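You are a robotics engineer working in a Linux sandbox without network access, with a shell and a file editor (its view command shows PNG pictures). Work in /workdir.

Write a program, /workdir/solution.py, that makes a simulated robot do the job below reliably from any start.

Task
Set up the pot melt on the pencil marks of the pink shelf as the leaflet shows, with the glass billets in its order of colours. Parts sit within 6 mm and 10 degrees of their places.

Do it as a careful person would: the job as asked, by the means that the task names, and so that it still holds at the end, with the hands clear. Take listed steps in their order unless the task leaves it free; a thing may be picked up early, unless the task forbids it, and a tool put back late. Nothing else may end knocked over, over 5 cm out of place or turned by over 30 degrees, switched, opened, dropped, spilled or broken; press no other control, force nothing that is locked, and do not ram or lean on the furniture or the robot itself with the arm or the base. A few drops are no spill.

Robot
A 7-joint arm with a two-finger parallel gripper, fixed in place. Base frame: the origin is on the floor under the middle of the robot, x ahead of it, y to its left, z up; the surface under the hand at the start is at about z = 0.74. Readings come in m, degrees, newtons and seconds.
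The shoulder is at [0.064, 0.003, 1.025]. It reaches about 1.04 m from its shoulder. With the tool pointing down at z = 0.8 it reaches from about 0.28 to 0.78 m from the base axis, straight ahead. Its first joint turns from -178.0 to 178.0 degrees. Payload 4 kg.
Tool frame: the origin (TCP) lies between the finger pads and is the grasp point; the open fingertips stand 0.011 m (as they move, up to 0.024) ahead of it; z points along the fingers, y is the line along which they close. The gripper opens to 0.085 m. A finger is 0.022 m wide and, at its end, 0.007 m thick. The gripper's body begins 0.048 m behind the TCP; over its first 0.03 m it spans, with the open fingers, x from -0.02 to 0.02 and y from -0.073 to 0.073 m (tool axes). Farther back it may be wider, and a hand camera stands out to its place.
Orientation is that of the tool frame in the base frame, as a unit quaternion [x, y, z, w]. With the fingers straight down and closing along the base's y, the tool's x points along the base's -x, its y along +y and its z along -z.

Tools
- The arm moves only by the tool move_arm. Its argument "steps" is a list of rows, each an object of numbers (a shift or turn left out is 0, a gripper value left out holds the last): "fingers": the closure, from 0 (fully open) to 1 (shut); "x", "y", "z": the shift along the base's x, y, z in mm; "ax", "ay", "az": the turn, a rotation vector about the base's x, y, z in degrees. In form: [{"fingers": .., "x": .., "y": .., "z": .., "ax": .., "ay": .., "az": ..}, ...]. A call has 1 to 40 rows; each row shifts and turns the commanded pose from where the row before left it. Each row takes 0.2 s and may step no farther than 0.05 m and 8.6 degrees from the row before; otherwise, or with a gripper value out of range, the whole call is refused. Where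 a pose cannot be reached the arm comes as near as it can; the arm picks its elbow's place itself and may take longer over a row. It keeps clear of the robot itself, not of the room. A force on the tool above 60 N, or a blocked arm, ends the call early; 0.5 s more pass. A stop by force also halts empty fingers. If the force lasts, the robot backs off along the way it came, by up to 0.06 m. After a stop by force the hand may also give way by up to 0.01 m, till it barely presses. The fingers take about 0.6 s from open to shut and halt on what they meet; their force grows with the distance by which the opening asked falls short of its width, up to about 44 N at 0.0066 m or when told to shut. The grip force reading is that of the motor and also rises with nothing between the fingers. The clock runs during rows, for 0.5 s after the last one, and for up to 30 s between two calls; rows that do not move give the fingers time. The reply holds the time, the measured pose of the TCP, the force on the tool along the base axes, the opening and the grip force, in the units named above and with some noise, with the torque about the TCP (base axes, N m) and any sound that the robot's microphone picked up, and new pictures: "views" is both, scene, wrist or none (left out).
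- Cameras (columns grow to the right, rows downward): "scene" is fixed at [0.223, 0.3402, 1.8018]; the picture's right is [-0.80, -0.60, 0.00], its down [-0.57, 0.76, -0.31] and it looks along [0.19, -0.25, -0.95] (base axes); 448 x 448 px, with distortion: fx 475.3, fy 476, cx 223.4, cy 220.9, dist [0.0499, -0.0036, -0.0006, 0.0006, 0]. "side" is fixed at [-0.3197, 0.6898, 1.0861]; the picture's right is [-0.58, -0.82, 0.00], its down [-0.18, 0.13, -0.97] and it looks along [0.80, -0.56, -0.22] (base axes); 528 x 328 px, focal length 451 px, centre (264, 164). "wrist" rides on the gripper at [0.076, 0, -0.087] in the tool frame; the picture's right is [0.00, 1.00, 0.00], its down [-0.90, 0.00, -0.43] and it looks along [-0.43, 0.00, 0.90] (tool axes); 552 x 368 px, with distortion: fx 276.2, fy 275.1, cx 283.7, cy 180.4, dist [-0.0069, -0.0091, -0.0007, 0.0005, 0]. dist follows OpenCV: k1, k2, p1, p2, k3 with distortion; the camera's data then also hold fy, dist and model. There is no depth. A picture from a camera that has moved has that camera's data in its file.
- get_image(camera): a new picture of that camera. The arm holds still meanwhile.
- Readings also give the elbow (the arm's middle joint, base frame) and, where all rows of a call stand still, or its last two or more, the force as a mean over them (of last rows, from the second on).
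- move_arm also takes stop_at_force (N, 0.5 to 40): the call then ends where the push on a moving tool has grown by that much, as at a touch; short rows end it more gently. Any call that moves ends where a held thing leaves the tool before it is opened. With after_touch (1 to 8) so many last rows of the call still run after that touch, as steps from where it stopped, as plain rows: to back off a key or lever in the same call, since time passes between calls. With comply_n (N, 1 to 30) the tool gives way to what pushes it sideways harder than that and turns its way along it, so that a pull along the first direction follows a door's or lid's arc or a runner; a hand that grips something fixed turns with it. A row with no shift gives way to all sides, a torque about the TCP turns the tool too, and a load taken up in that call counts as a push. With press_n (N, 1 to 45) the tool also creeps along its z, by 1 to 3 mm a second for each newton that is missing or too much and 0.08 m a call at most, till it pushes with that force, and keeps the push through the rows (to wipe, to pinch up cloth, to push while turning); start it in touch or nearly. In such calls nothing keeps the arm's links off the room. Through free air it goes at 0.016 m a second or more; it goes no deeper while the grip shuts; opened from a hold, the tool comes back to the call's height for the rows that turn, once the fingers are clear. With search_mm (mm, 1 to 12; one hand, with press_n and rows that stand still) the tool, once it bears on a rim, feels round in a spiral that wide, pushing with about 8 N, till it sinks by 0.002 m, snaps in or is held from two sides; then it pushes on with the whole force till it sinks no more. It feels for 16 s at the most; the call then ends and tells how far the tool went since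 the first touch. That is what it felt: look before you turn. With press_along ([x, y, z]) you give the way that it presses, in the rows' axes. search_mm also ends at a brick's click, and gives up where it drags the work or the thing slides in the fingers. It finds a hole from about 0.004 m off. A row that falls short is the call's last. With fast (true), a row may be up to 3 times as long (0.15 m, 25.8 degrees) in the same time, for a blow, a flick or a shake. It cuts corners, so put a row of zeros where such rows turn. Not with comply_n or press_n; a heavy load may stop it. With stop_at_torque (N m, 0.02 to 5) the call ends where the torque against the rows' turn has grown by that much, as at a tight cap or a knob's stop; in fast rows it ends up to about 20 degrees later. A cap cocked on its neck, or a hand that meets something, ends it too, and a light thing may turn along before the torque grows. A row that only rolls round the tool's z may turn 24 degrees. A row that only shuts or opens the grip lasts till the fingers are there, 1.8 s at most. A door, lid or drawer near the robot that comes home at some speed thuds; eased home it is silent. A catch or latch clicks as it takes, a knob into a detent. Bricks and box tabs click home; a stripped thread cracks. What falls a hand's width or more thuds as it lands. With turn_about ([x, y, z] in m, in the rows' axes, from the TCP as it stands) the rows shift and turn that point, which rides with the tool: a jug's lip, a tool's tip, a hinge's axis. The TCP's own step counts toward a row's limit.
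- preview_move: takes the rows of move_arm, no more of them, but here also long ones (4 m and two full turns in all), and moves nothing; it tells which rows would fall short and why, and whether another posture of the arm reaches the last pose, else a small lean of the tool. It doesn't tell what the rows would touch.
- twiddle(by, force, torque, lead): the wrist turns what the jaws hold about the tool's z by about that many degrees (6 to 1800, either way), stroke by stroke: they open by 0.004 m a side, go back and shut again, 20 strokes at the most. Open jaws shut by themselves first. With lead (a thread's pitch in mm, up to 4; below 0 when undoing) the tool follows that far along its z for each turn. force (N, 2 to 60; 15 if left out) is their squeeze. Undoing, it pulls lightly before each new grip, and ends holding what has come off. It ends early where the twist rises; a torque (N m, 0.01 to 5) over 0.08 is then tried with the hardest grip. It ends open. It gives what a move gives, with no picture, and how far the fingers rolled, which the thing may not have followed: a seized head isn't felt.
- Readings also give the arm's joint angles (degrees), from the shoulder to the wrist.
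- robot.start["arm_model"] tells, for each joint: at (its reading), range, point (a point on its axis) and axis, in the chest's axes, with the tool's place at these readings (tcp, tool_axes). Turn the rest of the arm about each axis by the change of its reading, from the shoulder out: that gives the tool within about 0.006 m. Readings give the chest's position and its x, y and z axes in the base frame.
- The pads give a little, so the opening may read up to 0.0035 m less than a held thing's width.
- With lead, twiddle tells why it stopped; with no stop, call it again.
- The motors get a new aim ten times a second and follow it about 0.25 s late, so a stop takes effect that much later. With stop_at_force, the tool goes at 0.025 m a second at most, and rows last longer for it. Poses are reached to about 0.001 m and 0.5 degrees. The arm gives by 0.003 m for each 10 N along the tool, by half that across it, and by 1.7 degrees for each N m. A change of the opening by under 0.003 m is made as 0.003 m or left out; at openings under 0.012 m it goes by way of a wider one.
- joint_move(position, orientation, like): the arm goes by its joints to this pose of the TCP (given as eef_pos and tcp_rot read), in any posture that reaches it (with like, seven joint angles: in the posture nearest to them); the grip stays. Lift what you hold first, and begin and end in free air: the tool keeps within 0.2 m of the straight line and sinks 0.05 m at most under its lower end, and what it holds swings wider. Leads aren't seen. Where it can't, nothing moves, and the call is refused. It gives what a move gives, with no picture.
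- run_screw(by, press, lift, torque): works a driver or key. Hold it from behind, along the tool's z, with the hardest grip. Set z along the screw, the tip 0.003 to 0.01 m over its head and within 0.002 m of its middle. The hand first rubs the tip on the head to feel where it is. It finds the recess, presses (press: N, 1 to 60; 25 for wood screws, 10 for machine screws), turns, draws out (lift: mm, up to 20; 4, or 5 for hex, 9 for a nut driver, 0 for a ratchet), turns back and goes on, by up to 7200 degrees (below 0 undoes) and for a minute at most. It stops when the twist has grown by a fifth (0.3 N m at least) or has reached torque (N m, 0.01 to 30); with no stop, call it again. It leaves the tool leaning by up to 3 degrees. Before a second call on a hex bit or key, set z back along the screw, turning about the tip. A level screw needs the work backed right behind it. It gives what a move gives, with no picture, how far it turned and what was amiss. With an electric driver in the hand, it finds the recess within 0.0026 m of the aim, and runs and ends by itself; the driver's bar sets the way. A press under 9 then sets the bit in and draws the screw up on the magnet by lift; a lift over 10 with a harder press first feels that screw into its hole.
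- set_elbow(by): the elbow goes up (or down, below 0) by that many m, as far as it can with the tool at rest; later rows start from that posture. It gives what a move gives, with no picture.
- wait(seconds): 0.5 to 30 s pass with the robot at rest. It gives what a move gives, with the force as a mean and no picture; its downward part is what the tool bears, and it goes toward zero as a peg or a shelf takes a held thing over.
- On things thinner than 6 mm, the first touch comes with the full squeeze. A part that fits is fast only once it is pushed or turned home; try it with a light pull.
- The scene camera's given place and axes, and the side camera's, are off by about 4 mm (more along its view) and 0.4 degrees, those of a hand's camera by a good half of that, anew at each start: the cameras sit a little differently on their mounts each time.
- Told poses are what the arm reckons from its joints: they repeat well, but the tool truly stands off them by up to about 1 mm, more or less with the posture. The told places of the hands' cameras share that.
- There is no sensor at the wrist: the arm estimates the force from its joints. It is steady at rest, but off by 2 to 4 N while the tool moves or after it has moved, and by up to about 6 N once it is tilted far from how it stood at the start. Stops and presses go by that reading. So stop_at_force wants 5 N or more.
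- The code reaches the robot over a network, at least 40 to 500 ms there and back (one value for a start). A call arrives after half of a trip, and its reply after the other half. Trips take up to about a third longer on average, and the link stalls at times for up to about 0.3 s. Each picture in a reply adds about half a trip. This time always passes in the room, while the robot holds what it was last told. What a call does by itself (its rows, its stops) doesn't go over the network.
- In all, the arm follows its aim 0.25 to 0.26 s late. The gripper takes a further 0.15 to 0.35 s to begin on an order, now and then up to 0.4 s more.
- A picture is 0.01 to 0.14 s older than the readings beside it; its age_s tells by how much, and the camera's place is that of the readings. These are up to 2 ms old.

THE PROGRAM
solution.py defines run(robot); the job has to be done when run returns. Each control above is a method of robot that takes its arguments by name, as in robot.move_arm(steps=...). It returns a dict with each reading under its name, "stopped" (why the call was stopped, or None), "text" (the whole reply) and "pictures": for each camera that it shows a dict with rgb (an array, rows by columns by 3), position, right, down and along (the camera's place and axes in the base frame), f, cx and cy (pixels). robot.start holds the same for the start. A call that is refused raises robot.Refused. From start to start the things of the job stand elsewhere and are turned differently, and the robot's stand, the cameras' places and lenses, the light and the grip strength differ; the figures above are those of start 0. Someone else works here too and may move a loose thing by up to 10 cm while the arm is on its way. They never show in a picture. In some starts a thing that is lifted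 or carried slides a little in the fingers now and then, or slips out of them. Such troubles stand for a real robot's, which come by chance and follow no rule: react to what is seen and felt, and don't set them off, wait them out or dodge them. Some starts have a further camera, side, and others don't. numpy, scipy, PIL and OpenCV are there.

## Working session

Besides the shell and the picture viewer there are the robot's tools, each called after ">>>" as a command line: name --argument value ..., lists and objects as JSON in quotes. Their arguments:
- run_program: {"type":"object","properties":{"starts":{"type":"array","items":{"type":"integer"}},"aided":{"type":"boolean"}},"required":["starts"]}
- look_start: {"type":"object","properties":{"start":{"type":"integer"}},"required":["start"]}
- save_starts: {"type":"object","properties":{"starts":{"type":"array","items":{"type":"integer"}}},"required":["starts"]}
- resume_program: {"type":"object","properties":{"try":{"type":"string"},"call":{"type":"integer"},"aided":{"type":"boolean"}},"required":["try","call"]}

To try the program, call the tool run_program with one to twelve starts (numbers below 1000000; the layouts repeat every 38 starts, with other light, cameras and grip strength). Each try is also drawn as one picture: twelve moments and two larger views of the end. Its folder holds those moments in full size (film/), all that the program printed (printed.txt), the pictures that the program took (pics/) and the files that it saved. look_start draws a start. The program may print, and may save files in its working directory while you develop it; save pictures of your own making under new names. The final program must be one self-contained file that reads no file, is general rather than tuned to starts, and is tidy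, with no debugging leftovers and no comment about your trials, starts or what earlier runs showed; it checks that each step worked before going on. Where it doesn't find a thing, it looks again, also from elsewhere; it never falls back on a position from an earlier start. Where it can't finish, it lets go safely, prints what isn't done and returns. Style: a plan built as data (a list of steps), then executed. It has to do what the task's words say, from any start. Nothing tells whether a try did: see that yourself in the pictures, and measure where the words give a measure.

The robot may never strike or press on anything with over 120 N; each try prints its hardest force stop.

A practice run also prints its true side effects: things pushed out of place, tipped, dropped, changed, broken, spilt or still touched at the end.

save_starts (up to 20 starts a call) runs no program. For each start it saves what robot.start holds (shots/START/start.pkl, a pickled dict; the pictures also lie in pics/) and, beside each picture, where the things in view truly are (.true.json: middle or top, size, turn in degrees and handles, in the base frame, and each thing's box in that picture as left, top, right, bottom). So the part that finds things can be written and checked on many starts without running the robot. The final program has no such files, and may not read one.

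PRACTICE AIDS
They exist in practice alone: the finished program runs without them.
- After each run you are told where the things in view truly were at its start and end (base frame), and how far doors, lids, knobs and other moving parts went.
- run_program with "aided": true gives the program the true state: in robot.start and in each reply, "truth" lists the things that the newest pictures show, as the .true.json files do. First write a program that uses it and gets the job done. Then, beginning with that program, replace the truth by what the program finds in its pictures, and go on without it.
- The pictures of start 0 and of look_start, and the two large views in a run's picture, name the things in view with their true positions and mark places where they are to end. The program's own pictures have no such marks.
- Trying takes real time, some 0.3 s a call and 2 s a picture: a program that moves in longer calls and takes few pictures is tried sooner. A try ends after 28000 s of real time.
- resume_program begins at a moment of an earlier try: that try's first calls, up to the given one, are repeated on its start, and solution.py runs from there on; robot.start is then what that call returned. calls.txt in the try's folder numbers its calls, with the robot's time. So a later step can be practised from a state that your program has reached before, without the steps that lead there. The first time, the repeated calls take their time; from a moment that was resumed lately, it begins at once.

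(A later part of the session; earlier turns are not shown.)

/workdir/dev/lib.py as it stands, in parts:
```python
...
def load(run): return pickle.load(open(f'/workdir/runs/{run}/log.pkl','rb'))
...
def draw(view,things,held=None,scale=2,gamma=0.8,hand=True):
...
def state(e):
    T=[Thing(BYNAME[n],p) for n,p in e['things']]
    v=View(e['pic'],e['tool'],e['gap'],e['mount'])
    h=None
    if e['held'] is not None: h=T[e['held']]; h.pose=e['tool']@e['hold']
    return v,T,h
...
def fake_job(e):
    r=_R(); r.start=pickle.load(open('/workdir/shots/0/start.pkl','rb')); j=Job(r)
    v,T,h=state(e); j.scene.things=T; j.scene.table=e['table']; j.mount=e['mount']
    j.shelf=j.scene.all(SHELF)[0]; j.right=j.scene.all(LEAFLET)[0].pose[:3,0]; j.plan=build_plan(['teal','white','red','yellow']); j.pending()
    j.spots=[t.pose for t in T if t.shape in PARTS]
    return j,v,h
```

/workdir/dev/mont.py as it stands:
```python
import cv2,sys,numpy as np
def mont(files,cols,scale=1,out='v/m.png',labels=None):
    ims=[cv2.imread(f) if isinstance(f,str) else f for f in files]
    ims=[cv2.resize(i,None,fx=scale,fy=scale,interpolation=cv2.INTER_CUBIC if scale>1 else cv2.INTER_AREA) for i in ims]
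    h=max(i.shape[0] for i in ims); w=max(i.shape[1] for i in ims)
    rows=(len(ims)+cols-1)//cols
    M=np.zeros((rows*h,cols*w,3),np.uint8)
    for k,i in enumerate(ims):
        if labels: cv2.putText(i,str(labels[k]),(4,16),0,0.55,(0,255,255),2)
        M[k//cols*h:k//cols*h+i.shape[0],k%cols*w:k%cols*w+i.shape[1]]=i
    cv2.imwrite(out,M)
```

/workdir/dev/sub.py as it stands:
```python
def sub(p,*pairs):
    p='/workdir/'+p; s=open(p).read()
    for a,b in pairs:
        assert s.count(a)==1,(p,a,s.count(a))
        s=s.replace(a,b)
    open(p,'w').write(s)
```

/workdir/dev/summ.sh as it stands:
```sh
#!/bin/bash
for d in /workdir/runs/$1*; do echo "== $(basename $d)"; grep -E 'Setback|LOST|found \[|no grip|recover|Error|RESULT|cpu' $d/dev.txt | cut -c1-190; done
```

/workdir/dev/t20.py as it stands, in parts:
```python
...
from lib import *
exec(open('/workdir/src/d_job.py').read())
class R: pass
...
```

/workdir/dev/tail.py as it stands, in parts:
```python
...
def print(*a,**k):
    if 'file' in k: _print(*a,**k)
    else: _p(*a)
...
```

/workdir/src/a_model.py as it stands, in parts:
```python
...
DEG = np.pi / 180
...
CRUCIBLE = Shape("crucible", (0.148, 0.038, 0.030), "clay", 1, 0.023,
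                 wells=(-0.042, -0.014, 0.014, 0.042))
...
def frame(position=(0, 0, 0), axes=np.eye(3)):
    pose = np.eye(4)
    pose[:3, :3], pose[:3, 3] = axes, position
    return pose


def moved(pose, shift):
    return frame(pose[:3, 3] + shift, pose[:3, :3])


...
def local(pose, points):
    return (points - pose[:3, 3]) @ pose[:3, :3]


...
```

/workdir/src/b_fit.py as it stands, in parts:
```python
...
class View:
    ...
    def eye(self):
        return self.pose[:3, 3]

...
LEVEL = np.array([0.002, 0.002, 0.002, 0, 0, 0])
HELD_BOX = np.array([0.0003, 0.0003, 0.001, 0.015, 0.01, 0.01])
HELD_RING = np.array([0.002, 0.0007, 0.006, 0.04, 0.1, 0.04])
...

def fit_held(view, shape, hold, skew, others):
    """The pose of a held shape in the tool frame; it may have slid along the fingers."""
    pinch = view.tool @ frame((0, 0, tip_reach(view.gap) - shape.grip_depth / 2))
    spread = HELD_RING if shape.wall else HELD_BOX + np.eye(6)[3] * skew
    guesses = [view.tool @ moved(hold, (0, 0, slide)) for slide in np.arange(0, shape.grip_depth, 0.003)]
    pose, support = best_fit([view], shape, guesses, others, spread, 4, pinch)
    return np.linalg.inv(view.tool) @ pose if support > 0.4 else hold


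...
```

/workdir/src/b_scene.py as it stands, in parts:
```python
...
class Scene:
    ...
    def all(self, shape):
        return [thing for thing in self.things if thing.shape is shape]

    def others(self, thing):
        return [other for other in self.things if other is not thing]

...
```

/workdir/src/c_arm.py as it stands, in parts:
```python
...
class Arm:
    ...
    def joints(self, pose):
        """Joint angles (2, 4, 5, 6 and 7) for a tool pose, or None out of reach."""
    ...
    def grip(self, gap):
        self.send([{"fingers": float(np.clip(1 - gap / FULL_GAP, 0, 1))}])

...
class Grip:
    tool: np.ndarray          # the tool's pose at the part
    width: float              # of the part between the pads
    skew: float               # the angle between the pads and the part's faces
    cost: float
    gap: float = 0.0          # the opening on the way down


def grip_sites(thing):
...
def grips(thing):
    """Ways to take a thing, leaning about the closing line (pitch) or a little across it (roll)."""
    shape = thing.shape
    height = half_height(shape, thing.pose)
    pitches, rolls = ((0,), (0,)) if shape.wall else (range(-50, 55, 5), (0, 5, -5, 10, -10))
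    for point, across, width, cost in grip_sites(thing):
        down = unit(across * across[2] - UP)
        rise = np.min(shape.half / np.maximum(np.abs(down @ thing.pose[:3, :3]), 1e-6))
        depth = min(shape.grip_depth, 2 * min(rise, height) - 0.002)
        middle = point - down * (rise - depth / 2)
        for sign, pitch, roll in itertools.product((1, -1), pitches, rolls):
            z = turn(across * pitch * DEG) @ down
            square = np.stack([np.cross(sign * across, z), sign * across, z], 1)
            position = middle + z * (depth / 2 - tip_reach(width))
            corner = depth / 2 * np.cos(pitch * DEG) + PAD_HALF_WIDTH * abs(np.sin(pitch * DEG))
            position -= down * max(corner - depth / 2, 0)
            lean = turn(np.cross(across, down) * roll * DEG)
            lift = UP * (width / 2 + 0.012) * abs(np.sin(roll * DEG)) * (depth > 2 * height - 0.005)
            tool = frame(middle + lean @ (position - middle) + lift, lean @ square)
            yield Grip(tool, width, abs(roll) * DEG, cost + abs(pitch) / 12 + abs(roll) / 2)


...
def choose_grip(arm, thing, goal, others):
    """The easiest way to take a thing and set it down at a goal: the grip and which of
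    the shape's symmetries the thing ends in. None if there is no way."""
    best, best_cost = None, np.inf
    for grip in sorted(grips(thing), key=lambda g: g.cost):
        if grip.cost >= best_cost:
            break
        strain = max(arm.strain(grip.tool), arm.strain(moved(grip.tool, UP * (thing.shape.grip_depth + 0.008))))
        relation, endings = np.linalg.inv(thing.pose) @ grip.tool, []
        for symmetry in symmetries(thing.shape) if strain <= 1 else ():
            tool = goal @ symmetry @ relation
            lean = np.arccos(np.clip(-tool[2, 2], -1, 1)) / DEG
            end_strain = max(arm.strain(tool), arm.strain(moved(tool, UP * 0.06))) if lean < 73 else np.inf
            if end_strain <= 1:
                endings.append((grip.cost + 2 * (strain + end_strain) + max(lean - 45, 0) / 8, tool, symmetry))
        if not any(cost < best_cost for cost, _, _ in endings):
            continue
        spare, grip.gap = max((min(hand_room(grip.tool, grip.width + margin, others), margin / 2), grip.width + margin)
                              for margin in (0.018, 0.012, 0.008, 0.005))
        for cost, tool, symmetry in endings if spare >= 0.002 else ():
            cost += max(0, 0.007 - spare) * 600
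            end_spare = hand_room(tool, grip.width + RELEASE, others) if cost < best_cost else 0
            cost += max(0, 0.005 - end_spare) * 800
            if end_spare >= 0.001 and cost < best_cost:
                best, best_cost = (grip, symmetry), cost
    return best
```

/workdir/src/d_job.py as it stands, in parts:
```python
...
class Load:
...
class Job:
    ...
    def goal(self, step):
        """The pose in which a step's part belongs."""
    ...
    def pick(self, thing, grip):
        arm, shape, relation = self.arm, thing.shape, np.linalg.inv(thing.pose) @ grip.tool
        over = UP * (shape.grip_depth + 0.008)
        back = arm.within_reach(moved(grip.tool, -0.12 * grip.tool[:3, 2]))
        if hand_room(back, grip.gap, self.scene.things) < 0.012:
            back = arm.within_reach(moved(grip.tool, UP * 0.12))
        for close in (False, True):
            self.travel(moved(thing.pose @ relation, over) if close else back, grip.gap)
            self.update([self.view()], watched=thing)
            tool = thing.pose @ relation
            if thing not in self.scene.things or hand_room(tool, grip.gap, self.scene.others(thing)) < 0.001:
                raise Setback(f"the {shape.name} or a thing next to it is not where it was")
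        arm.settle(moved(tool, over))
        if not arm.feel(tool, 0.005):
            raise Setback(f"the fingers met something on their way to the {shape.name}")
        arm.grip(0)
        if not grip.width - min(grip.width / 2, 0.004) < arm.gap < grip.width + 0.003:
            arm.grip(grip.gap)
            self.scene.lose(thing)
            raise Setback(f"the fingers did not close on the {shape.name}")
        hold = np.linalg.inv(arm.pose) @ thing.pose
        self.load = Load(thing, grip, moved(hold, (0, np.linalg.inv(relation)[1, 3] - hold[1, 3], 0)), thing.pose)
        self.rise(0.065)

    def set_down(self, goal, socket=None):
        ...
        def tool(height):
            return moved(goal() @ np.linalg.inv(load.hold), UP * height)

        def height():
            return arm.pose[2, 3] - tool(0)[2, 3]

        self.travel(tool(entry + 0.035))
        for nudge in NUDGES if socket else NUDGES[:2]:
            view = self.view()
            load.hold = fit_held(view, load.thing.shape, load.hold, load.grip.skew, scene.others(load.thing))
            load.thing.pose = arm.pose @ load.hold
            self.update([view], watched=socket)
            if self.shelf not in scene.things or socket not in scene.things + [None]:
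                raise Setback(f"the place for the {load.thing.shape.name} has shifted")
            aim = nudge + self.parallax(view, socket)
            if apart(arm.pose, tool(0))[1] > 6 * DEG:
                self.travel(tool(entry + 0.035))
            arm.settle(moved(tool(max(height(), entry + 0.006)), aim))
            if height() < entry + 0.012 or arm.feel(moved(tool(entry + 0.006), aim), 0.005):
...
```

```bash
cd /workdir && dev/summ.sh 013 | grep -v -E 'cpu|undone \[\]'; cd dev; python judge.py 013
```

```text
== 013_start124
== 013_start133
[342]   LOST crucible [598.1, 282.6, 755.0] pic 43 track err [81.1, 23.6, 0.0] tilt 0
[342] Setback: the crucible or a thing next to it is not where it was
[368]   found [('crucible', 'err [-1.4, 0.6, 0.0] tilt 0')] missing [] pic 47
== 013_start134
[253] Setback: the move was stopped: stopped in row 8: the held thing left the tool; the commanded pose is now the measured one
[253]    recover: gap 0.0 tool [524.3, -171.5, 850.4] origin [381.0, -308.9, 765.0]
[253]   LOST prop [524.2, -171.4, 829.7] pic 31 recover err [143.2, 138.6, 64.7] tilt 0
[269]   found [('prop', 'err [-0.7, -1.0, 0.5] tilt 90')] missing [] pic 33
== 013_start135
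== 013_start136
== 013_start137
[319]   LOST crucible [758.1, -303.4, 755.0] pic 45 pick err [0.1, 1.6, 0.0] tilt 0
[319] Setback: the fingers did not close on the crucible
[345]   found [('crucible', 'err [0.6, 1.5, 0.0] tilt 0')] missing [] pic 49
[359]   LOST crucible [758.0, -303.8, 755.0] pic 51 pick err [0.0, 1.2, 0.0] tilt 0
[359] Setback: the fingers did not close on the crucible
[386]   found [('crucible', 'err [0.6, 1.5, 0.0] tilt 0')] missing [] pic 55
[401]   LOST crucible [758.1, -303.6, 755.0] pic 57 pick err [0.1, 1.4, 0.0] tilt 0
[401] Setback: the fingers did not close on the crucible
[428]   found [('crucible', 'err [1.2, 1.5, 0.0] tilt 0')] missing [] pic 61
[444]   LOST crucible [757.7, -303.6, 755.0] pic 63 pick err [0.7, 1.4, 0.0] tilt 0
[444] Setback: the fingers did not close on the crucible
[446] RESULT undone ['crucible across the bars', 'yellow billet in its well', 'red billet in its well', 'white billet in its well', 'teal billet in its well']
== 013_start138
== 013_start139
[118]   LOST fibre liner [309.0, -279.9, 759.0] pic 16 track err [-72.0, -7.9, 0.0] tilt 0
[118]   found [('fibre liner', 'err [0.2, -0.3, 0.0] tilt 0')] missing [] pic 16
[118] Setback: the fibre liner or a thing next to it is not where it was
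== 013_start140
== 013_start141
== 013_start142
== 013_start143
[256]   LOST white billet [679.6, 249.1, 764.0] pic 32 track err [3.6, 0.1, 0.0] tilt 0
[256]   found [('white billet', 'err [1.9, -17.0, -15.0] tilt 0')] missing [] pic 32
[323]   LOST white billet [678.2, 232.1, 749.0] pic 40 track err [2.2, -16.9, -15.0] tilt 0
[323]   found [('white billet', 'err [1.3, -0.9, 0.0] tilt 0')] missing [] pic 40
art124 n=15 worst 2.2 mm (square shelf prop) 1 deg (white glass billet)
art133 n=15 worst 2.2 mm (yellow glass billet) 1 deg (square shelf prop)
art134 n=15 worst 2.1 mm (teal glass billet) 1 deg (teal glass billet)
art135 n=15 worst 2.9 mm (yellow glass billet) 1 deg (yellow glass billet)
art136 n=15 worst 2.3 mm (yellow glass billet) 1 deg (square shelf prop)
art137 n=15 worst 439.5 mm (four-well crucible) 44 deg (white glass billet)
art138 n=15 worst 2.4 mm (teal glass billet) 1 deg (teal glass billet)
art139 n=15 worst 2.4 mm (yellow glass billet) 1 deg (teal glass billet)
art140 n=15 worst 2.0 mm (square shelf prop) 1 deg (yellow glass billet)
art141 n=15 worst 2.2 mm (square shelf prop) 1 deg (yellow glass billet)
art142 n=15 worst 2.7 mm (square shelf prop) 1 deg (white glass billet)
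art143 n=15 worst 3.3 mm (teal glass billet) 1 deg (square shelf prop)
```

```bash
cd /workdir && grep -A8 'pick crucible' runs/013_start137/dev.txt | head -12 | cut -c1-150; sed -n '/^1[5-8][0-9] /p' runs/013_start137/calls.txt | tr '\n' ';'; ls runs/013_start137/film; grep -A12 'left the tool' runs/013_start134/dev.txt | cut -c1-150; cd dev; cat > t40.py <<'EOF'
from lib import *
L=load('013_start137')
ims=[]
for i in (44,45):
    v,T,h=state(L[i]); ims.append(draw(v,T,scale=1,gamma=0.9)); print(v.tool[:3,3],v.gap)
L=load('013_start143')
for i in (32,40):
    v,T,h=state(L[i]); ims.append(draw(v,T,scale=1,gamma=0.9))
cv2.imwrite('../v/a.png',np.vstack([np.hstack(ims[k:k+2]) for k in (0,2)]))
L=load('013_start137')
j,v,h=fake_job(L[44]); c=j.scene.all(CRUCIBLE)[0]
g,s=choose_grip(j.arm,c,j.goal(j.plan[8]),j.scene.others(c)); print(g, local(c.pose,g.tool[:3,3]), j.arm.joints(g.tool)/DEG)
EOF
python t40.py
```

```text
[307] pick crucible cost 5.0 gap 0.056 lean [10.0, -2.0, -99.0] pic 44
[319]   LOST crucible [758.1, -303.4, 755.0] pic 45 pick err [0.1, 1.6, 0.0] tilt 0
[319] Setback: the fingers did not close on the crucible
[328] inspect pic 46
[345]   found [('crucible', 'err [0.6, 1.5, 0.0] tilt 0')] missing [] pic 49
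[345] pick crucible cost 5.0 gap 0.056 lean [10.0, -2.0, -99.0] pic 50
[359]   LOST crucible [758.0, -303.8, 755.0] pic 51 pick err [0.0, 1.2, 0.0] tilt 0
[359] Setback: the fingers did not close on the crucible
[369] inspect pic 52
[386]   found [('crucible', 'err [0.6, 1.5, 0.0] tilt 0')] missing [] pic 55
[386] pick crucible cost 5.0 gap 0.056 lean [10.0, -2.0, -99.0] pic 56
[401]   LOST crucible [758.1, -303.6, 755.0] pic 57 pick err [0.1, 1.4, 0.0] tilt 0
150 247.9 s move_arm;151 248.9 s move_arm;152 249.9 s move_arm;153 251.7 s move_arm;154 253.6 s move_arm;155 254.8 s move_arm;156 256.4 s move_arm;157 256.5 s get_image;158 260.0 s move_arm;159 260.1 s get_image;160 261.8 s move_arm;161 261.9 s get_image;162 263.1 s move_arm;163 264.1 s move_arm;164 265.0 s move_arm;165 266.4 s move_arm;166 267.6 s move_arm;167 269.2 s move_arm;168 273.3 s move_arm;169 273.4 s get_image;170 274.5 s move_arm;171 276.3 s move_arm;172 277.4 s move_arm;173 279.2 s move_arm;174 280.4 s move_arm;175 282.0 s move_arm;176 282.1 s get_image;177 285.0 s move_arm;178 285.1 s get_image;179 286.8 s move_arm;180 286.9 s get_image;181 288.4 s move_arm;182 289.8 s move_arm;183 291.4 s move_arm;184 294.6 s move_arm;185 294.6 s get_image;186 295.8 s move_arm;187 296.7 s move_arm;188 297.7 s move_arm;189 299.5 s move_arm;00_0s.png
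01_31s.png
02_54s.png
03_96s.png
04_114s.png
05_145s.png
06_170s.png
07_211s.png
08_248s.png
09_307s.png
10_360s.png
11_446s.png
[253] Setback: the move was stopped: stopped in row 8: the held thing left the tool; the commanded pose is now the measured one
[253]    recover: gap 0.0 tool [524.3, -171.5, 850.4] origin [381.0, -308.9, 765.0]
[253]   LOST prop [524.2, -171.4, 829.7] pic 31 recover err [143.2, 138.6, 64.7] tilt 0
[260] inspect pic 32
[269]   found [('prop', 'err [-0.7, -1.0, 0.5] tilt 90')] missing [] pic 33
[269] pick prop cost 3.9 gap 0.043 lean [9.0, -44.0, 102.0] pic 34
[281]    gripped 0.025 err [-0.1, 0.2, 0.5] tilt 90
[285]    inhand [-0.1, -0.1, -0.8] [-0.1, 0.3, -0.1] err [0.3, -1.3, 1.9] tilt 0 pic 36
[293]    down [0.4, -0.8, 1.7] [-0.4, -0.7, 3.6] stop
[296]    result [-0.2, -1.2, 0.0] 3.9 err [-0.9, -1.8, 0.0] tilt 0
[296] pick bridge bar cost 0.0 gap 0.038 lean [0.0, 0.0, 50.0] pic 38
[308]    gripped 0.0199 err [0.2, -0.5, 0.0] tilt 0
[311]    inhand [-0.0, -0.3, 1.8] [-0.1, -0.4, -0.2] err [0.3, -1.1, -0.2] tilt 0 pic 40
[ 0.74 -0.29  0.89] 0.0562
[ 0.76 -0.3   0.8 ] 0.0562
Grip(tool=array([[-0.54, -0.83,  0.15,  0.76],
       [-0.84,  0.54, -0.09, -0.3 ],
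       [ 0.  , -0.17, -0.98,  0.77],
       [ 0.  ,  0.  ,  0.  ,  1.  ]]), width=0.038, skew=0.17453292519943295, cost=np.float64(5.0), gap=0.055999999999999994) [0.   0.   0.01] [  72.68   31.33   -1.93   66.16 -100.85]
```

View /workdir/v/a.png

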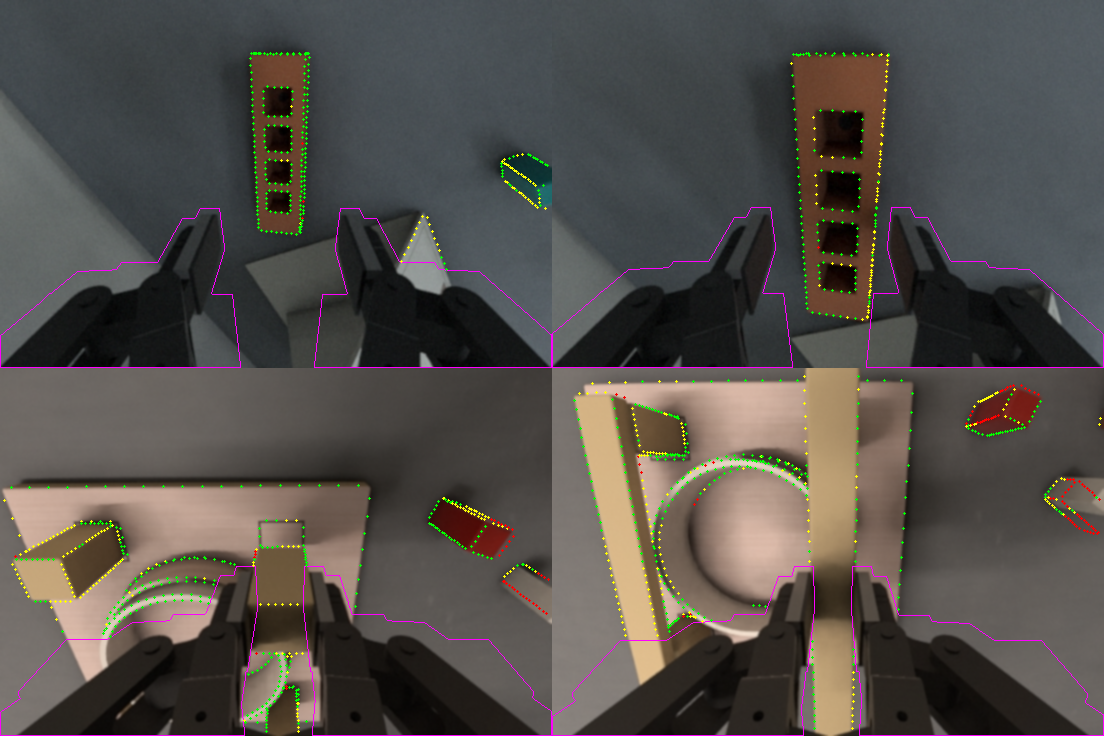

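```bash
cd /workdir/dev && python - <<'PY'
from sub import sub
sub('src/c_arm.py',
("""    tool: np.ndarray          # the tool's pose at the part
    width: float              # of the part between the pads
    skew: float               # the angle between the pads and the part's faces
    cost: float
    gap: float = 0.0          # the opening on the way down
""","""    tool: np.ndarray          # the tool's pose at the part
    hold: np.ndarray          # the part's pose in the tool frame, once the pads have squared it up
    width: float              # of the part between the pads
    skew: float               # the angle between the pads and the part's faces as they close
    cost: float
    gap: float = 0.0          # the opening on the way down
"""),
("""            yield Grip(tool, width, abs(roll) * DEG, cost + abs(pitch) / 12 + abs(roll) / 2)
""","""            hold = np.linalg.inv(frame(position + lift, square)) @ thing.pose
            yield Grip(tool, hold, width, abs(roll) * DEG, cost + abs(pitch) / 12 + abs(roll) / 2)
"""),
("relation, endings = np.linalg.inv(thing.pose) @ grip.tool, []","relation, endings = np.linalg.inv(grip.hold), []"))
sub('src/d_job.py',
("""        if not grip.width - min(grip.width / 2, 0.004) < arm.gap < grip.width + 0.003:
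""","""        if not -min(grip.width / 2, 0.004) < arm.gap - grip.width < 0.003 + shape.grip_depth * grip.skew:
"""),
("""        hold = np.linalg.inv(arm.pose) @ thing.pose
        self.load = Load(thing, grip, moved(hold, (0, np.linalg.inv(relation)[1, 3] - hold[1, 3], 0)), thing.pose)
""","""        hold = np.linalg.inv(arm.pose) @ tool @ grip.hold
        self.load = Load(thing, grip, moved(hold, (0, grip.hold[1, 3] - hold[1, 3], 0)), thing.pose)
"""),
("""            load.hold = fit_held(view, load.thing.shape, load.hold, load.grip.skew, scene.others(load.thing))
""","""            load.hold = fit_held(view, load.thing.shape, load.hold, scene.others(load.thing))
"""))
sub('src/b_fit.py',("def fit_held(view, shape, hold, skew, others):","def fit_held(view, shape, hold, others):"),
("HELD_BOX + np.eye(6)[3] * skew","HELD_BOX"))
PY
cat t20.py
```

```text
# feasibility of grips over all layouts from saved truths
import json,pickle,glob,sys,time,numpy as np
sys.path.insert(0,'/workdir/dev')
from lib import *
exec(open('/workdir/src/d_job.py').read())
class R: pass
for s in range(int(sys.argv[1]),38,2):
    T={}
    for f in glob.glob(f'/workdir/shots/{s}/pics/*.true.json'):
        d=json.load(open(f)); d=d if isinstance(d,list) else d.get('things',d)
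        for t in d: T[(t['name'],tuple(t['centre']))]=t
    th=true_things(T.values()); r=R(); r.start=pickle.load(open(f'/workdir/shots/{s}/start.pkl','rb'))
    j=Job(r); j.scene.things=th
    if not j.scene.all(SHELF): print(s,'no shelf'); continue
    j.shelf=j.scene.all(SHELF)[0]; j.right=(j.scene.all(LEAFLET) or [j.shelf])[0].pose[:3,0]
    j.plan=build_plan(['teal','white','red','yellow']); out=[]; t0=time.time()
    for st in j.plan:
        placed=[o.part for o in j.plan]
        if st.socket and not st.socket.part: continue
        g=j.goal(st)
        sp=sorted((t for t in j.scene.all(st.shape) if t not in placed),key=lambda t:apart(t.pose,g)[0])
        if not sp:
            t=Thing(st.shape,g); th.append(t); st.part=t; out.append('-'); continue
        assert not j.burden(sp[0]) and not [t for t in j.in_the_way(st.shape,g,g[2,3]-st.shape.half[2]) if t is not (st.socket and st.socket.part)]
        c=choose_grip(j.arm,sp[0],g,j.scene.others(sp[0]))
        out.append('NONE' if not c else f'{c[0].cost:.0f}'+('s' if c[0].skew else '')+('' if c[0].gap-c[0].width>0.017 else '/n'))
        sp[0].pose=g; st.part=sp[0]
    print(s,out,round(time.time()-t0))
```

```bash
cd /workdir; ls; wc -l src/*.py; cat build.sh; cat src/a_model.py
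```

```text
build.sh
dev
pics
runs
shots
solution.py
src
start0
v
  258 src/a_model.py
  212 src/b_find.py
  285 src/b_fit.py
   79 src/b_scene.py
  234 src/c_arm.py
  383 src/d_job.py
 1451 total
#!/bin/bash
cd /workdir
python - "$@" <<'PY'
import sys
parts=[open(f'src/{f}.py').read().strip('\n') for f in ('a_model','b_fit','b_find','b_scene','c_arm','d_job')]+[open(f).read().strip('\n') for f in sys.argv[1:]]
open('solution.py','w').write('\n\n\n'.join(parts)+'\n')
PY
python -m py_compile solution.py && rm -rf __pycache__; wc -l solution.py
"""Set up a pot melt on the pencil marks of the pink shelf, as its leaflet shows.

The parts are found by fitting their known shapes to pictures from the wrist camera.
The job is a list of steps (build_plan); Job.execute works through it, and looks at
each part again after it has been set down. Lengths are in m, angles in radians.
"""
import contextlib
import itertools
from dataclasses import dataclass
from functools import lru_cache, partial

import cv2
import numpy as np
from scipy.optimize import linear_sum_assignment
from scipy.spatial.transform import Rotation

TABLE_Z = 0.74
STAND_RADIUS, WORK_RADIUS = 0.2, 1.1
UP = np.array([0.0, 0.0, 1.0])
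DEG = np.pi / 180


class Setback(Exception):
    """An action did not work out; the job looks again and retries."""


# ---------------------------------------------------------------- the parts and the plan

@dataclass(frozen=True)
class Shape:
    name: str
    size: tuple
    colour: str
    count: int = 1
    grip_depth: float = 0.0   # how far below its top the fingertips go
    wall: float = 0.0         # wall thickness of a ring; 0 for a box
    wells: tuple = ()         # places of the square wells along its x

    @property
    def half(self):
        return np.array(self.size) / 2


WELL_WIDTH, WELL_DEPTH = 0.021, 0.023
MARK_RADIUS, MARK_WIDTH = 0.066, 0.029
MARKS = [(x, y) for y in (-0.078, 0.078) for x in (-0.060, 0.060)]
LEAFLET_LEAN = 30 * DEG
PLAN_VIEW, PLAN_SCALE = (0.101, -0.115, 0.005), 0.3   # the leaflet's picture "from above"
INK_TINTS = {"teal": (-0.85, 0.0), "white": (0.0, 0.0), "red": (0.9, 0.0), "yellow": (0.2, 0.9)}

SHELF = Shape("shelf", (0.230, 0.230, 0.014), "pink")
LEAFLET = Shape("leaflet", (0.421, 0.321, 0.010), "white")
RING = Shape("steel ring", (0.130, 0.130, 0.025), "steel", 1, 0.020, wall=0.003)
LINER = Shape("fibre liner", (0.122, 0.122, 0.038), "white", 1, 0.0105, wall=0.004)
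PROP = Shape("prop", (0.025, 0.025, 0.050), "tan", 4, 0.028)
BAR = Shape("bridge bar", (0.020, 0.185, 0.012), "tan", 2, 0.010)
CRUCIBLE = Shape("crucible", (0.148, 0.038, 0.030), "clay", 1, 0.023,
                 wells=(-0.042, -0.014, 0.014, 0.042))
BILLETS = {colour: Shape(colour + " billet", (0.018, 0.018, 0.048), colour, 1, 0.019)
           for colour in INK_TINTS}
LARGE, SMALL = [CRUCIBLE, BAR, LINER, RING], [PROP, *BILLETS.values()]
PARTS = LARGE + SMALL


@dataclass(eq=False)
class Thing:
    shape: Shape
    pose: np.ndarray


@dataclass(eq=False)
class Step:
    label: str
    shape: Shape
    place: tuple              # middle of its underside, from the middle of the shelf's top
    socket: "Step" = None     # the step whose part it goes into
    part: Thing = None        # the thing that has been set there

    def is_open(self):
        return not self.socket or bool(self.socket.part)


def build_plan(colours):
    """The leaflet's steps; colours are the billets' from left to right."""
    ring = Step("ring on the circle", RING, (0, 0, 0))
    plan = [ring, Step("liner in the ring", LINER, (0, 0, 0), ring)]
    plan += [Step(f"prop on square {n}", PROP, (x, y, 0)) for n, (x, y) in enumerate(MARKS, 1)]
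    level = PROP.size[2]
    plan += [Step(f"bar {n} on its props", BAR, (x, 0, level))
             for n, (x, _) in enumerate(MARKS[:2], 1)]
    level += BAR.size[2]
    crucible = Step("crucible across the bars", CRUCIBLE, (0, 0, level))
    level += CRUCIBLE.size[2] - WELL_DEPTH
    wells = list(zip(colours, CRUCIBLE.wells))
    return plan + [crucible] + [
        Step(f"{colour} billet in its well", BILLETS[colour], (x, 0, level), crucible)
        for colour, x in reversed(wells)]


# ---------------------------------------------------------------- geometry

def turn(vector):
    return Rotation.from_rotvec(vector).as_matrix()


def turn_vector(matrix):
    return Rotation.from_matrix(matrix[:3, :3]).as_rotvec()


def frame(position=(0, 0, 0), axes=np.eye(3)):
    pose = np.eye(4)
    pose[:3, :3], pose[:3, 3] = axes, position
    return pose


def moved(pose, shift):
    return frame(pose[:3, 3] + shift, pose[:3, :3])


def apply(pose, points):
    return points @ pose[:3, :3].T + pose[:3, 3]


def local(pose, points):
    return (points - pose[:3, 3]) @ pose[:3, :3]


def unit(vectors):
    return vectors / np.maximum(np.linalg.norm(vectors, axis=-1, keepdims=True), 1e-12)


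def wrap(angle):
    return (angle + np.pi) % (2 * np.pi) - np.pi


def apart(a, b):
    """Distance and angle between two poses."""
    cosine = (np.trace(a[:3, :3].T @ b[:3, :3]) - 1) / 2
    return np.linalg.norm(a[:3, 3] - b[:3, 3]), np.arccos(np.clip(cosine, -1, 1))


@lru_cache(None)
def symmetries(shape):
    """The turns that leave a shape looking the same."""
    if shape.wall:
        return [frame(axes=turn(UP * a * DEG) @ flip) for a in range(0, 360, 10)
                for flip in (np.eye(3), np.diag([1.0, -1.0, -1.0]))]
    turns = np.rint(Rotation.create_group("O").as_matrix())
    return [frame(axes=r) for r in turns
            if np.allclose(np.abs(r) @ shape.half, shape.half) and (r[2, 2] > 0 or not shape.wells)]


def misfit(shape, pose, goal):
    """Distance and angle between two poses of a shape, but for its symmetries."""
    return min((apart(pose @ s, goal) for s in symmetries(shape)), key=lambda m: m[1])


def half_height(shape, pose):
    if shape.wall:
        return shape.half[0] * np.hypot(*pose[2, :2]) + shape.half[2] * abs(pose[2, 2])
    return np.abs(pose[2, :3]) @ shape.half


def box_distance(excess):
    return np.linalg.norm(np.maximum(excess, 0), axis=-1) + np.minimum(excess.max(axis=-1), 0)


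def distance(thing, points):
    """Signed distance of points from a thing's surface."""
    shape, p = thing.shape, local(thing.pose, points)
    if shape is LEAFLET:   # with the stand behind the board
        return box_distance(np.abs(p + (0, 0, 0.1)) - shape.half - (0, 0, 0.1))
    if shape.wall:
        radial = np.abs(np.hypot(p[..., 0], p[..., 1]) - shape.half[0] + shape.wall / 2)
        return box_distance(np.stack([radial - shape.wall / 2, np.abs(p[..., 2]) - shape.half[2]], -1))
    result = box_distance(np.abs(p) - shape.half)
    for x in shape.wells:
        well = np.abs(p - (x, 0, shape.half[2])) - (WELL_WIDTH / 2, WELL_WIDTH / 2, WELL_DEPTH)
        result = np.maximum(result, -box_distance(well))
    return result


def clearance(points, things, limit=0.05):
    """The least distance from the points to any of the things, up to the limit."""
    low, high = points.min(axis=0), points.max(axis=0)
    for thing in things:
        centre = thing.pose[:3, 3]
        extent = np.abs(thing.pose[:3, :3]) @ thing.shape.half + limit
        if thing.shape is LEAFLET:
            extent = extent + (0.15, 0.15, 0)
        if np.all(centre + extent > low) and np.all(centre - extent < high):
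            near = points[np.all(np.abs(points - centre) < extent, axis=1)]
            if len(near):
                limit = min(limit, distance(thing, near).min())
                if limit <= 0:
                    break
    return limit


def box_surface(low, high, spacing):
    ticks = [np.linspace(a, b, int(np.ceil((b - a) / spacing)) + 1) for a, b in zip(low, high)]
    points = np.stack(np.meshgrid(*ticks), -1).reshape(-1, 3)
    return points[np.any(np.isclose(points, low) | np.isclose(points, high), axis=1)]


def circle(count):
    angles = np.arange(count) * 2 * np.pi / count
    return np.stack([np.cos(angles), np.sin(angles), np.zeros(count)], -1)


@lru_cache(None)
def surface(shape):
    if shape.wall:
        return np.concatenate([circle(48) * shape.half[0] + UP * z * shape.half[2] for z in (-1, 0, 1)])
    return box_surface(-shape.half, shape.half, 0.01)


# ---------------------------------------------------------------- the hand

FULL_GAP = 0.085
PAD_HALF_WIDTH = 0.011


def tip_reach(gap):
    """How far the fingertips stand ahead of the TCP; they swing on links."""
    return np.sqrt(0.0567 ** 2 - (gap / 2 - 0.0052) ** 2) - 0.0326


def finger_boxes(gap):
    """Pads, finger backs and links as boxes (low, high corner) in the tool frame."""
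    y, z = gap / 2, tip_reach(gap)
    one = [((-PAD_HALF_WIDTH, y, z - 0.038), (PAD_HALF_WIDTH, y + 0.007, z)),
           ((-0.009, y + 0.007, z - 0.040), (0.009, y + 0.0135, z - 0.005)),
           ((-0.014, y + 0.001, z - 0.058), (0.014, y + 0.022, z - 0.038)),
           ((-0.012, y + 0.020, z - 0.062), (0.012, y + 0.036, z - 0.042)),
           ((-0.020, min(y, 0.012), -0.048), (0.020, max(y + 0.030, 0.056), z - 0.056))]
    return one + [((lo[0], -hi[1], lo[2]), (hi[0], -lo[1], hi[2])) for lo, hi in one]


def link_corners(gap):
    """Corners round the outer link of the finger on the tool's +y side."""
    y, z = gap / 2, tip_reach(gap)
    return np.array([(x, *yz) for x in (-0.014, 0.014) for yz in (
        (y + 0.020, z - 0.041), (y + 0.034, z - 0.042), (0.072, -0.068), (0.060, -0.080), (0.030, -0.060))])


HAND_BOXES = [((-0.020, -0.073, -0.100), (0.020, 0.073, -0.048)),    # body with the knuckles
              ((-0.054, -0.020, -0.124), (-0.020, 0.020, -0.084)),   # plug
              ((0.040, -0.046, -0.165), (0.100, 0.046, -0.084)),     # camera
              ((-0.044, -0.044, -0.355), (0.044, 0.044, -0.100))]    # wrist


@lru_cache(None)
def hand_points(gap):
    return np.concatenate([box_surface(lo, hi, 0.007) for lo, hi in finger_boxes(gap)]
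                          + [box_surface(lo, hi, 0.02) for lo, hi in HAND_BOXES])
```

```bash
cd /workdir; cat src/c_arm.py
```

```text
# ---------------------------------------------------------------- the arm

TOOL_DOWN = np.diag([1.0, -1.0, -1.0])
RELEASE = 0.008           # how much the fingers open to let go


class Arm:
    """Moves the tool to poses, and knows which of them the elbow-up posture reaches."""

    def __init__(self, robot):
        self.robot, self.reading = robot, robot.start
        model = robot.start["arm_model"]
        points = np.array(model["point"])
        self.shoulder = np.r_[points[0, :2], points[1, 2]] + robot.start["chest position"]
        self.upper = np.linalg.norm(points[3] - points[1])
        self.fore = np.linalg.norm(points[5] - points[3])
        self.hand = np.linalg.norm(model["tcp"] - points[5])

    @property
    def pose(self):
        return frame(self.reading["eef_pos"], Rotation.from_quat(self.reading["tcp_rot"]).as_matrix())

    @property
    def gap(self):
        return self.reading["finger_gap"]

    def joints(self, pose):
        """Joint angles (2, 4, 5, 6 and 7) for a tool pose, or None out of reach."""
        offset = pose[:3, 3] - self.hand * pose[:3, 2] - self.shoulder
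        length, a, b = np.linalg.norm(offset), self.upper, self.fore
        if not a - b < length < a + b:
            return None
        outward = unit(offset * (1, 1, 0))
        lift = np.arccos(offset[2] / length) - np.arccos((a * a + length ** 2 - b * b) / (2 * a * length))
        elbow = np.arccos((length ** 2 - a * a - b * b) / (2 * a * b))
        forearm = outward * np.sin(lift + elbow) + UP * np.cos(lift + elbow)
        below = outward * np.cos(lift + elbow) - UP * np.sin(lift + elbow)
        x, y, z = pose[:3, :3].T
        return np.array([lift, elbow, np.arctan2(z @ np.cross(UP, outward), z @ below),
                         np.arccos(np.clip(z @ forearm, -1, 1)), np.arctan2(forearm @ y, forearm @ x)])

    def strain(self, pose):
        """0 for an easy pose, 1 at the end of what the joints should be asked for."""
        joints = self.joints(pose)
        if joints is None:
            return np.inf
        _, elbow, swivel, bend, roll = joints / DEG
        return max(0.0, (35 - elbow) / 21, (elbow - 130) / 11, (abs(swivel) - 60) / 30,
                   (25 - bend) / 13, (bend - 98) / 14, (abs(roll) - 100) / 55)

    def within_reach(self, pose):
        """The pose, shifted toward or away from the shoulder if the elbow needs that."""
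        offset = pose[:3, 3] - self.hand * pose[:3, 2] - self.shoulder
        spans = [np.sqrt(max(self.upper ** 2 + self.fore ** 2 - offset[2] ** 2
                             + 2 * self.upper * self.fore * np.cos(elbow * DEG), 0)) for elbow in (139, 17)]
        radius = np.hypot(*offset[:2])
        return moved(pose, unit(offset * (1, 1, 0)) * (np.clip(radius, *spans) - radius))

    def polar(self, pose):
        """A pose as bearing, radius, height, lean (outward, sideways) and roll."""
        offset = pose[:3, 3] - self.shoulder
        bearing = np.arctan2(offset[1], offset[0])
        axes = turn(-UP * bearing) @ pose[:3, :3]
        lean = unit(axes[:2, 2]) * np.arccos(np.clip(-axes[2, 2], -1, 1))
        x = turn((-lean[1], lean[0], 0)) @ axes[:, 0]
        return np.array([bearing, np.hypot(*offset[:2]), pose[2, 3], *lean, np.arctan2(x[1], x[0])])

    def from_polar(self, bearing, radius, height, outward=0.0, sideways=0.0, roll=0.0):
        about = turn(UP * bearing)
        return frame(self.shoulder * (1, 1, 0) + about @ (radius, 0, height),
                     about @ turn((sideways, -outward, 0)) @ turn(UP * roll) @ TOOL_DOWN)

    def route(self, goal, height, radius):
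        """Poses that rise to a height, swing round inside a radius and come down at the goal."""
        ends = [self.polar(self.pose), self.polar(goal)]
        raised = [np.r_[e[:2], max(e[2], height), e[3:]] for e in ends]
        inside = [np.r_[e[0], min(e[1], radius), e[2:]] for e in raised]
        corners = [ends[0], raised[0], inside[0], inside[1], raised[1], ends[1]]
        poses = []
        for a, b in zip(corners, corners[1:]):
            change = np.abs(b - a) / (0.04 / max(a[1], b[1]), 0.04, 0.04, 0.13, 0.13, 0.13)
            count = int(np.ceil(np.linalg.norm(change) - 1e-6))
            poses += [self.within_reach(self.from_polar(*(a + (b - a) * (k + 1) / count))) for k in range(count)]
        return poses[:-1] + [goal]

    def rows(self, poses, stride):
        rows, last = [], self.pose
        for pose in poses:
            shift, angles = pose[:3, 3] - last[:3, 3], turn_vector(pose @ np.linalg.inv(last)) / DEG
            count = int(np.ceil(max(np.linalg.norm(shift) / stride, np.linalg.norm(angles) / 8.4, 1e-6)))
            values = np.r_[shift * 1000, angles] / count
            rows += [dict(zip(("x", "y", "z", "ax", "ay", "az"), map(float, values)))] * count
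            last = pose
        return rows

    def call(self, control, **arguments):
        try:
            self.reading = control(**arguments)
        except self.robot.Refused as refusal:
            raise Setback(f"the robot refused a move: {refusal}") from refusal

    def send(self, rows, **options):
        """Run the rows; False if they were stopped."""
        for first in range(0, len(rows), 40):
            self.call(self.robot.move_arm, steps=rows[first:first + 40], **options)
            if self.reading["stopped"]:
                return False
        return True

    def follow(self, poses, gap=None):
        rows = self.rows(poses, 0.049)
        if gap is not None:
            rows[0] = dict(rows[0], fingers=1 - gap / FULL_GAP)
        if not self.send(rows + [{}]):
            raise Setback("the move was stopped: " + self.reading["stopped"])
        off, angle = apart(self.pose, poses[-1])
        if off > 0.008 or angle > 3 * DEG:
            raise Setback("the arm fell short of its goal")

    def settle(self, goal):
        """Go straight to a pose nearby, and take out what is left over."""
        for _ in range(3):
            off, angle = apart(self.pose, goal)
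            if off < 0.0005 and angle < 0.35 * DEG:
                break
            self.follow([goal])

    def feel(self, goal, stride, force=6):
        """Go straight to a pose, but stop at a touch; True if nothing was touched."""
        return self.send(self.rows([goal], stride), stop_at_force=force)

    def grip(self, gap):
        self.send([{"fingers": float(np.clip(1 - gap / FULL_GAP, 0, 1))}])

    def unwind(self, pose):
        """Take the elbow-up posture, high above the table."""
        lift, elbow, _, bend, _ = self.joints(pose) / DEG
        like = [self.polar(pose)[0] / DEG, lift, 0, elbow, 0, bend, 0]
        self.call(self.robot.joint_move, position=pose[:3, 3].tolist(), like=[float(q) for q in like],
                  orientation=Rotation.from_matrix(pose[:3, :3]).as_quat().tolist())

    def picture(self):
        return self.robot.get_image(camera="wrist")["pictures"]["wrist"]


# ---------------------------------------------------------------- choosing grips

@dataclass
class Grip:
    tool: np.ndarray          # the tool's pose at the part
    hold: np.ndarray          # the part's pose in the tool frame, once the pads have squared it up
    width: float              # of the part between the pads
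    skew: float               # the angle between the pads and the part's faces as they close
    cost: float
    gap: float = 0.0          # the opening on the way down


def grip_sites(thing):
    """Places to pinch: (point, closing direction, width, cost)."""
    shape, pose = thing.shape, thing.pose
    if shape.wall:
        for direction in circle(24) @ pose[:3, :3].T:
            point = pose[:3, 3] + direction * (shape.half[0] - shape.wall / 2)
            yield point, direction, shape.wall, 0.0
        return
    length = int(np.argmax(shape.size))
    spare = shape.half[length] - 0.012
    offsets = [0.0] if abs(pose[2, length]) > 0.7 else spare * np.array([0, 0.25, -0.25, 0.5, -0.5, 0.8, -0.8])
    for axis in range(3):
        if axis != length and abs(pose[2, axis]) < 0.72:
            for offset in offsets:
                yield pose[:3, 3] + pose[:3, length] * offset, pose[:3, axis], shape.size[axis], abs(offset) * 60


def grips(thing):
    """Ways to take a thing, leaning about the closing line (pitch) or a little across it (roll)."""
    shape = thing.shape
    height = half_height(shape, thing.pose)
    pitches, rolls = ((0,), (0,)) if shape.wall else (range(-50, 55, 5), (0, 5, -5, 10, -10))
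    for point, across, width, cost in grip_sites(thing):
        down = unit(across * across[2] - UP)
        rise = np.min(shape.half / np.maximum(np.abs(down @ thing.pose[:3, :3]), 1e-6))
        depth = min(shape.grip_depth, 2 * min(rise, height) - 0.002)
        middle = point - down * (rise - depth / 2)
        for sign, pitch, roll in itertools.product((1, -1), pitches, rolls):
            z = turn(across * pitch * DEG) @ down
            square = np.stack([np.cross(sign * across, z), sign * across, z], 1)
            position = middle + z * (depth / 2 - tip_reach(width))
            corner = depth / 2 * np.cos(pitch * DEG) + PAD_HALF_WIDTH * abs(np.sin(pitch * DEG))
            position -= down * max(corner - depth / 2, 0)
            lean = turn(np.cross(across, down) * roll * DEG)
            lift = UP * (width / 2 + 0.012) * abs(np.sin(roll * DEG)) * (depth > 2 * height - 0.005)
            tool = frame(middle + lean @ (position - middle) + lift, lean @ square)
            hold = np.linalg.inv(frame(position + lift, square)) @ thing.pose
            yield Grip(tool, hold, width, abs(roll) * DEG, cost + abs(pitch) / 12 + abs(roll) / 2)


def room(points, things, limit=0.015):
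    """The least distance from the points to the things and the table, up to the limit."""
    return min(clearance(points, things, limit), points[:, 2].min() - TABLE_Z + 0.004)


def hand_room(tool, gap, things):
    """The room that the hand has at a pose and on its way down to it."""
    points = apply(tool, hand_points(round(gap, 3)))
    return room(np.vstack([points, points[::3] + UP * 0.03]), things, 0.012)


def choose_grip(arm, thing, goal, others):
    """The easiest way to take a thing and set it down at a goal: the grip and which of
    the shape's symmetries the thing ends in. None if there is no way."""
    best, best_cost = None, np.inf
    for grip in sorted(grips(thing), key=lambda g: g.cost):
        if grip.cost >= best_cost:
            break
        strain = max(arm.strain(grip.tool), arm.strain(moved(grip.tool, UP * (thing.shape.grip_depth + 0.008))))
        relation, endings = np.linalg.inv(grip.hold), []
        for symmetry in symmetries(thing.shape) if strain <= 1 else ():
            tool = goal @ symmetry @ relation
            lean = np.arccos(np.clip(-tool[2, 2], -1, 1)) / DEG
            end_strain = max(arm.strain(tool), arm.strain(moved(tool, UP * 0.06))) if lean < 73 else np.inf
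            if end_strain <= 1:
                endings.append((grip.cost + 2 * (strain + end_strain) + max(lean - 45, 0) / 8, tool, symmetry))
        if not any(cost < best_cost for cost, _, _ in endings):
            continue
        spare, grip.gap = max((min(hand_room(grip.tool, grip.width + margin, others), margin / 2), grip.width + margin)
                              for margin in (0.018, 0.012, 0.008, 0.005))
        for cost, tool, symmetry in endings if spare >= 0.002 else ():
            cost += max(0, 0.007 - spare) * 600
            end_spare = hand_room(tool, grip.width + RELEASE, others) if cost < best_cost else 0
            cost += max(0, 0.005 - end_spare) * 800
            if end_spare >= 0.001 and cost < best_cost:
                best, best_cost = (grip, symmetry), cost
    return best
```

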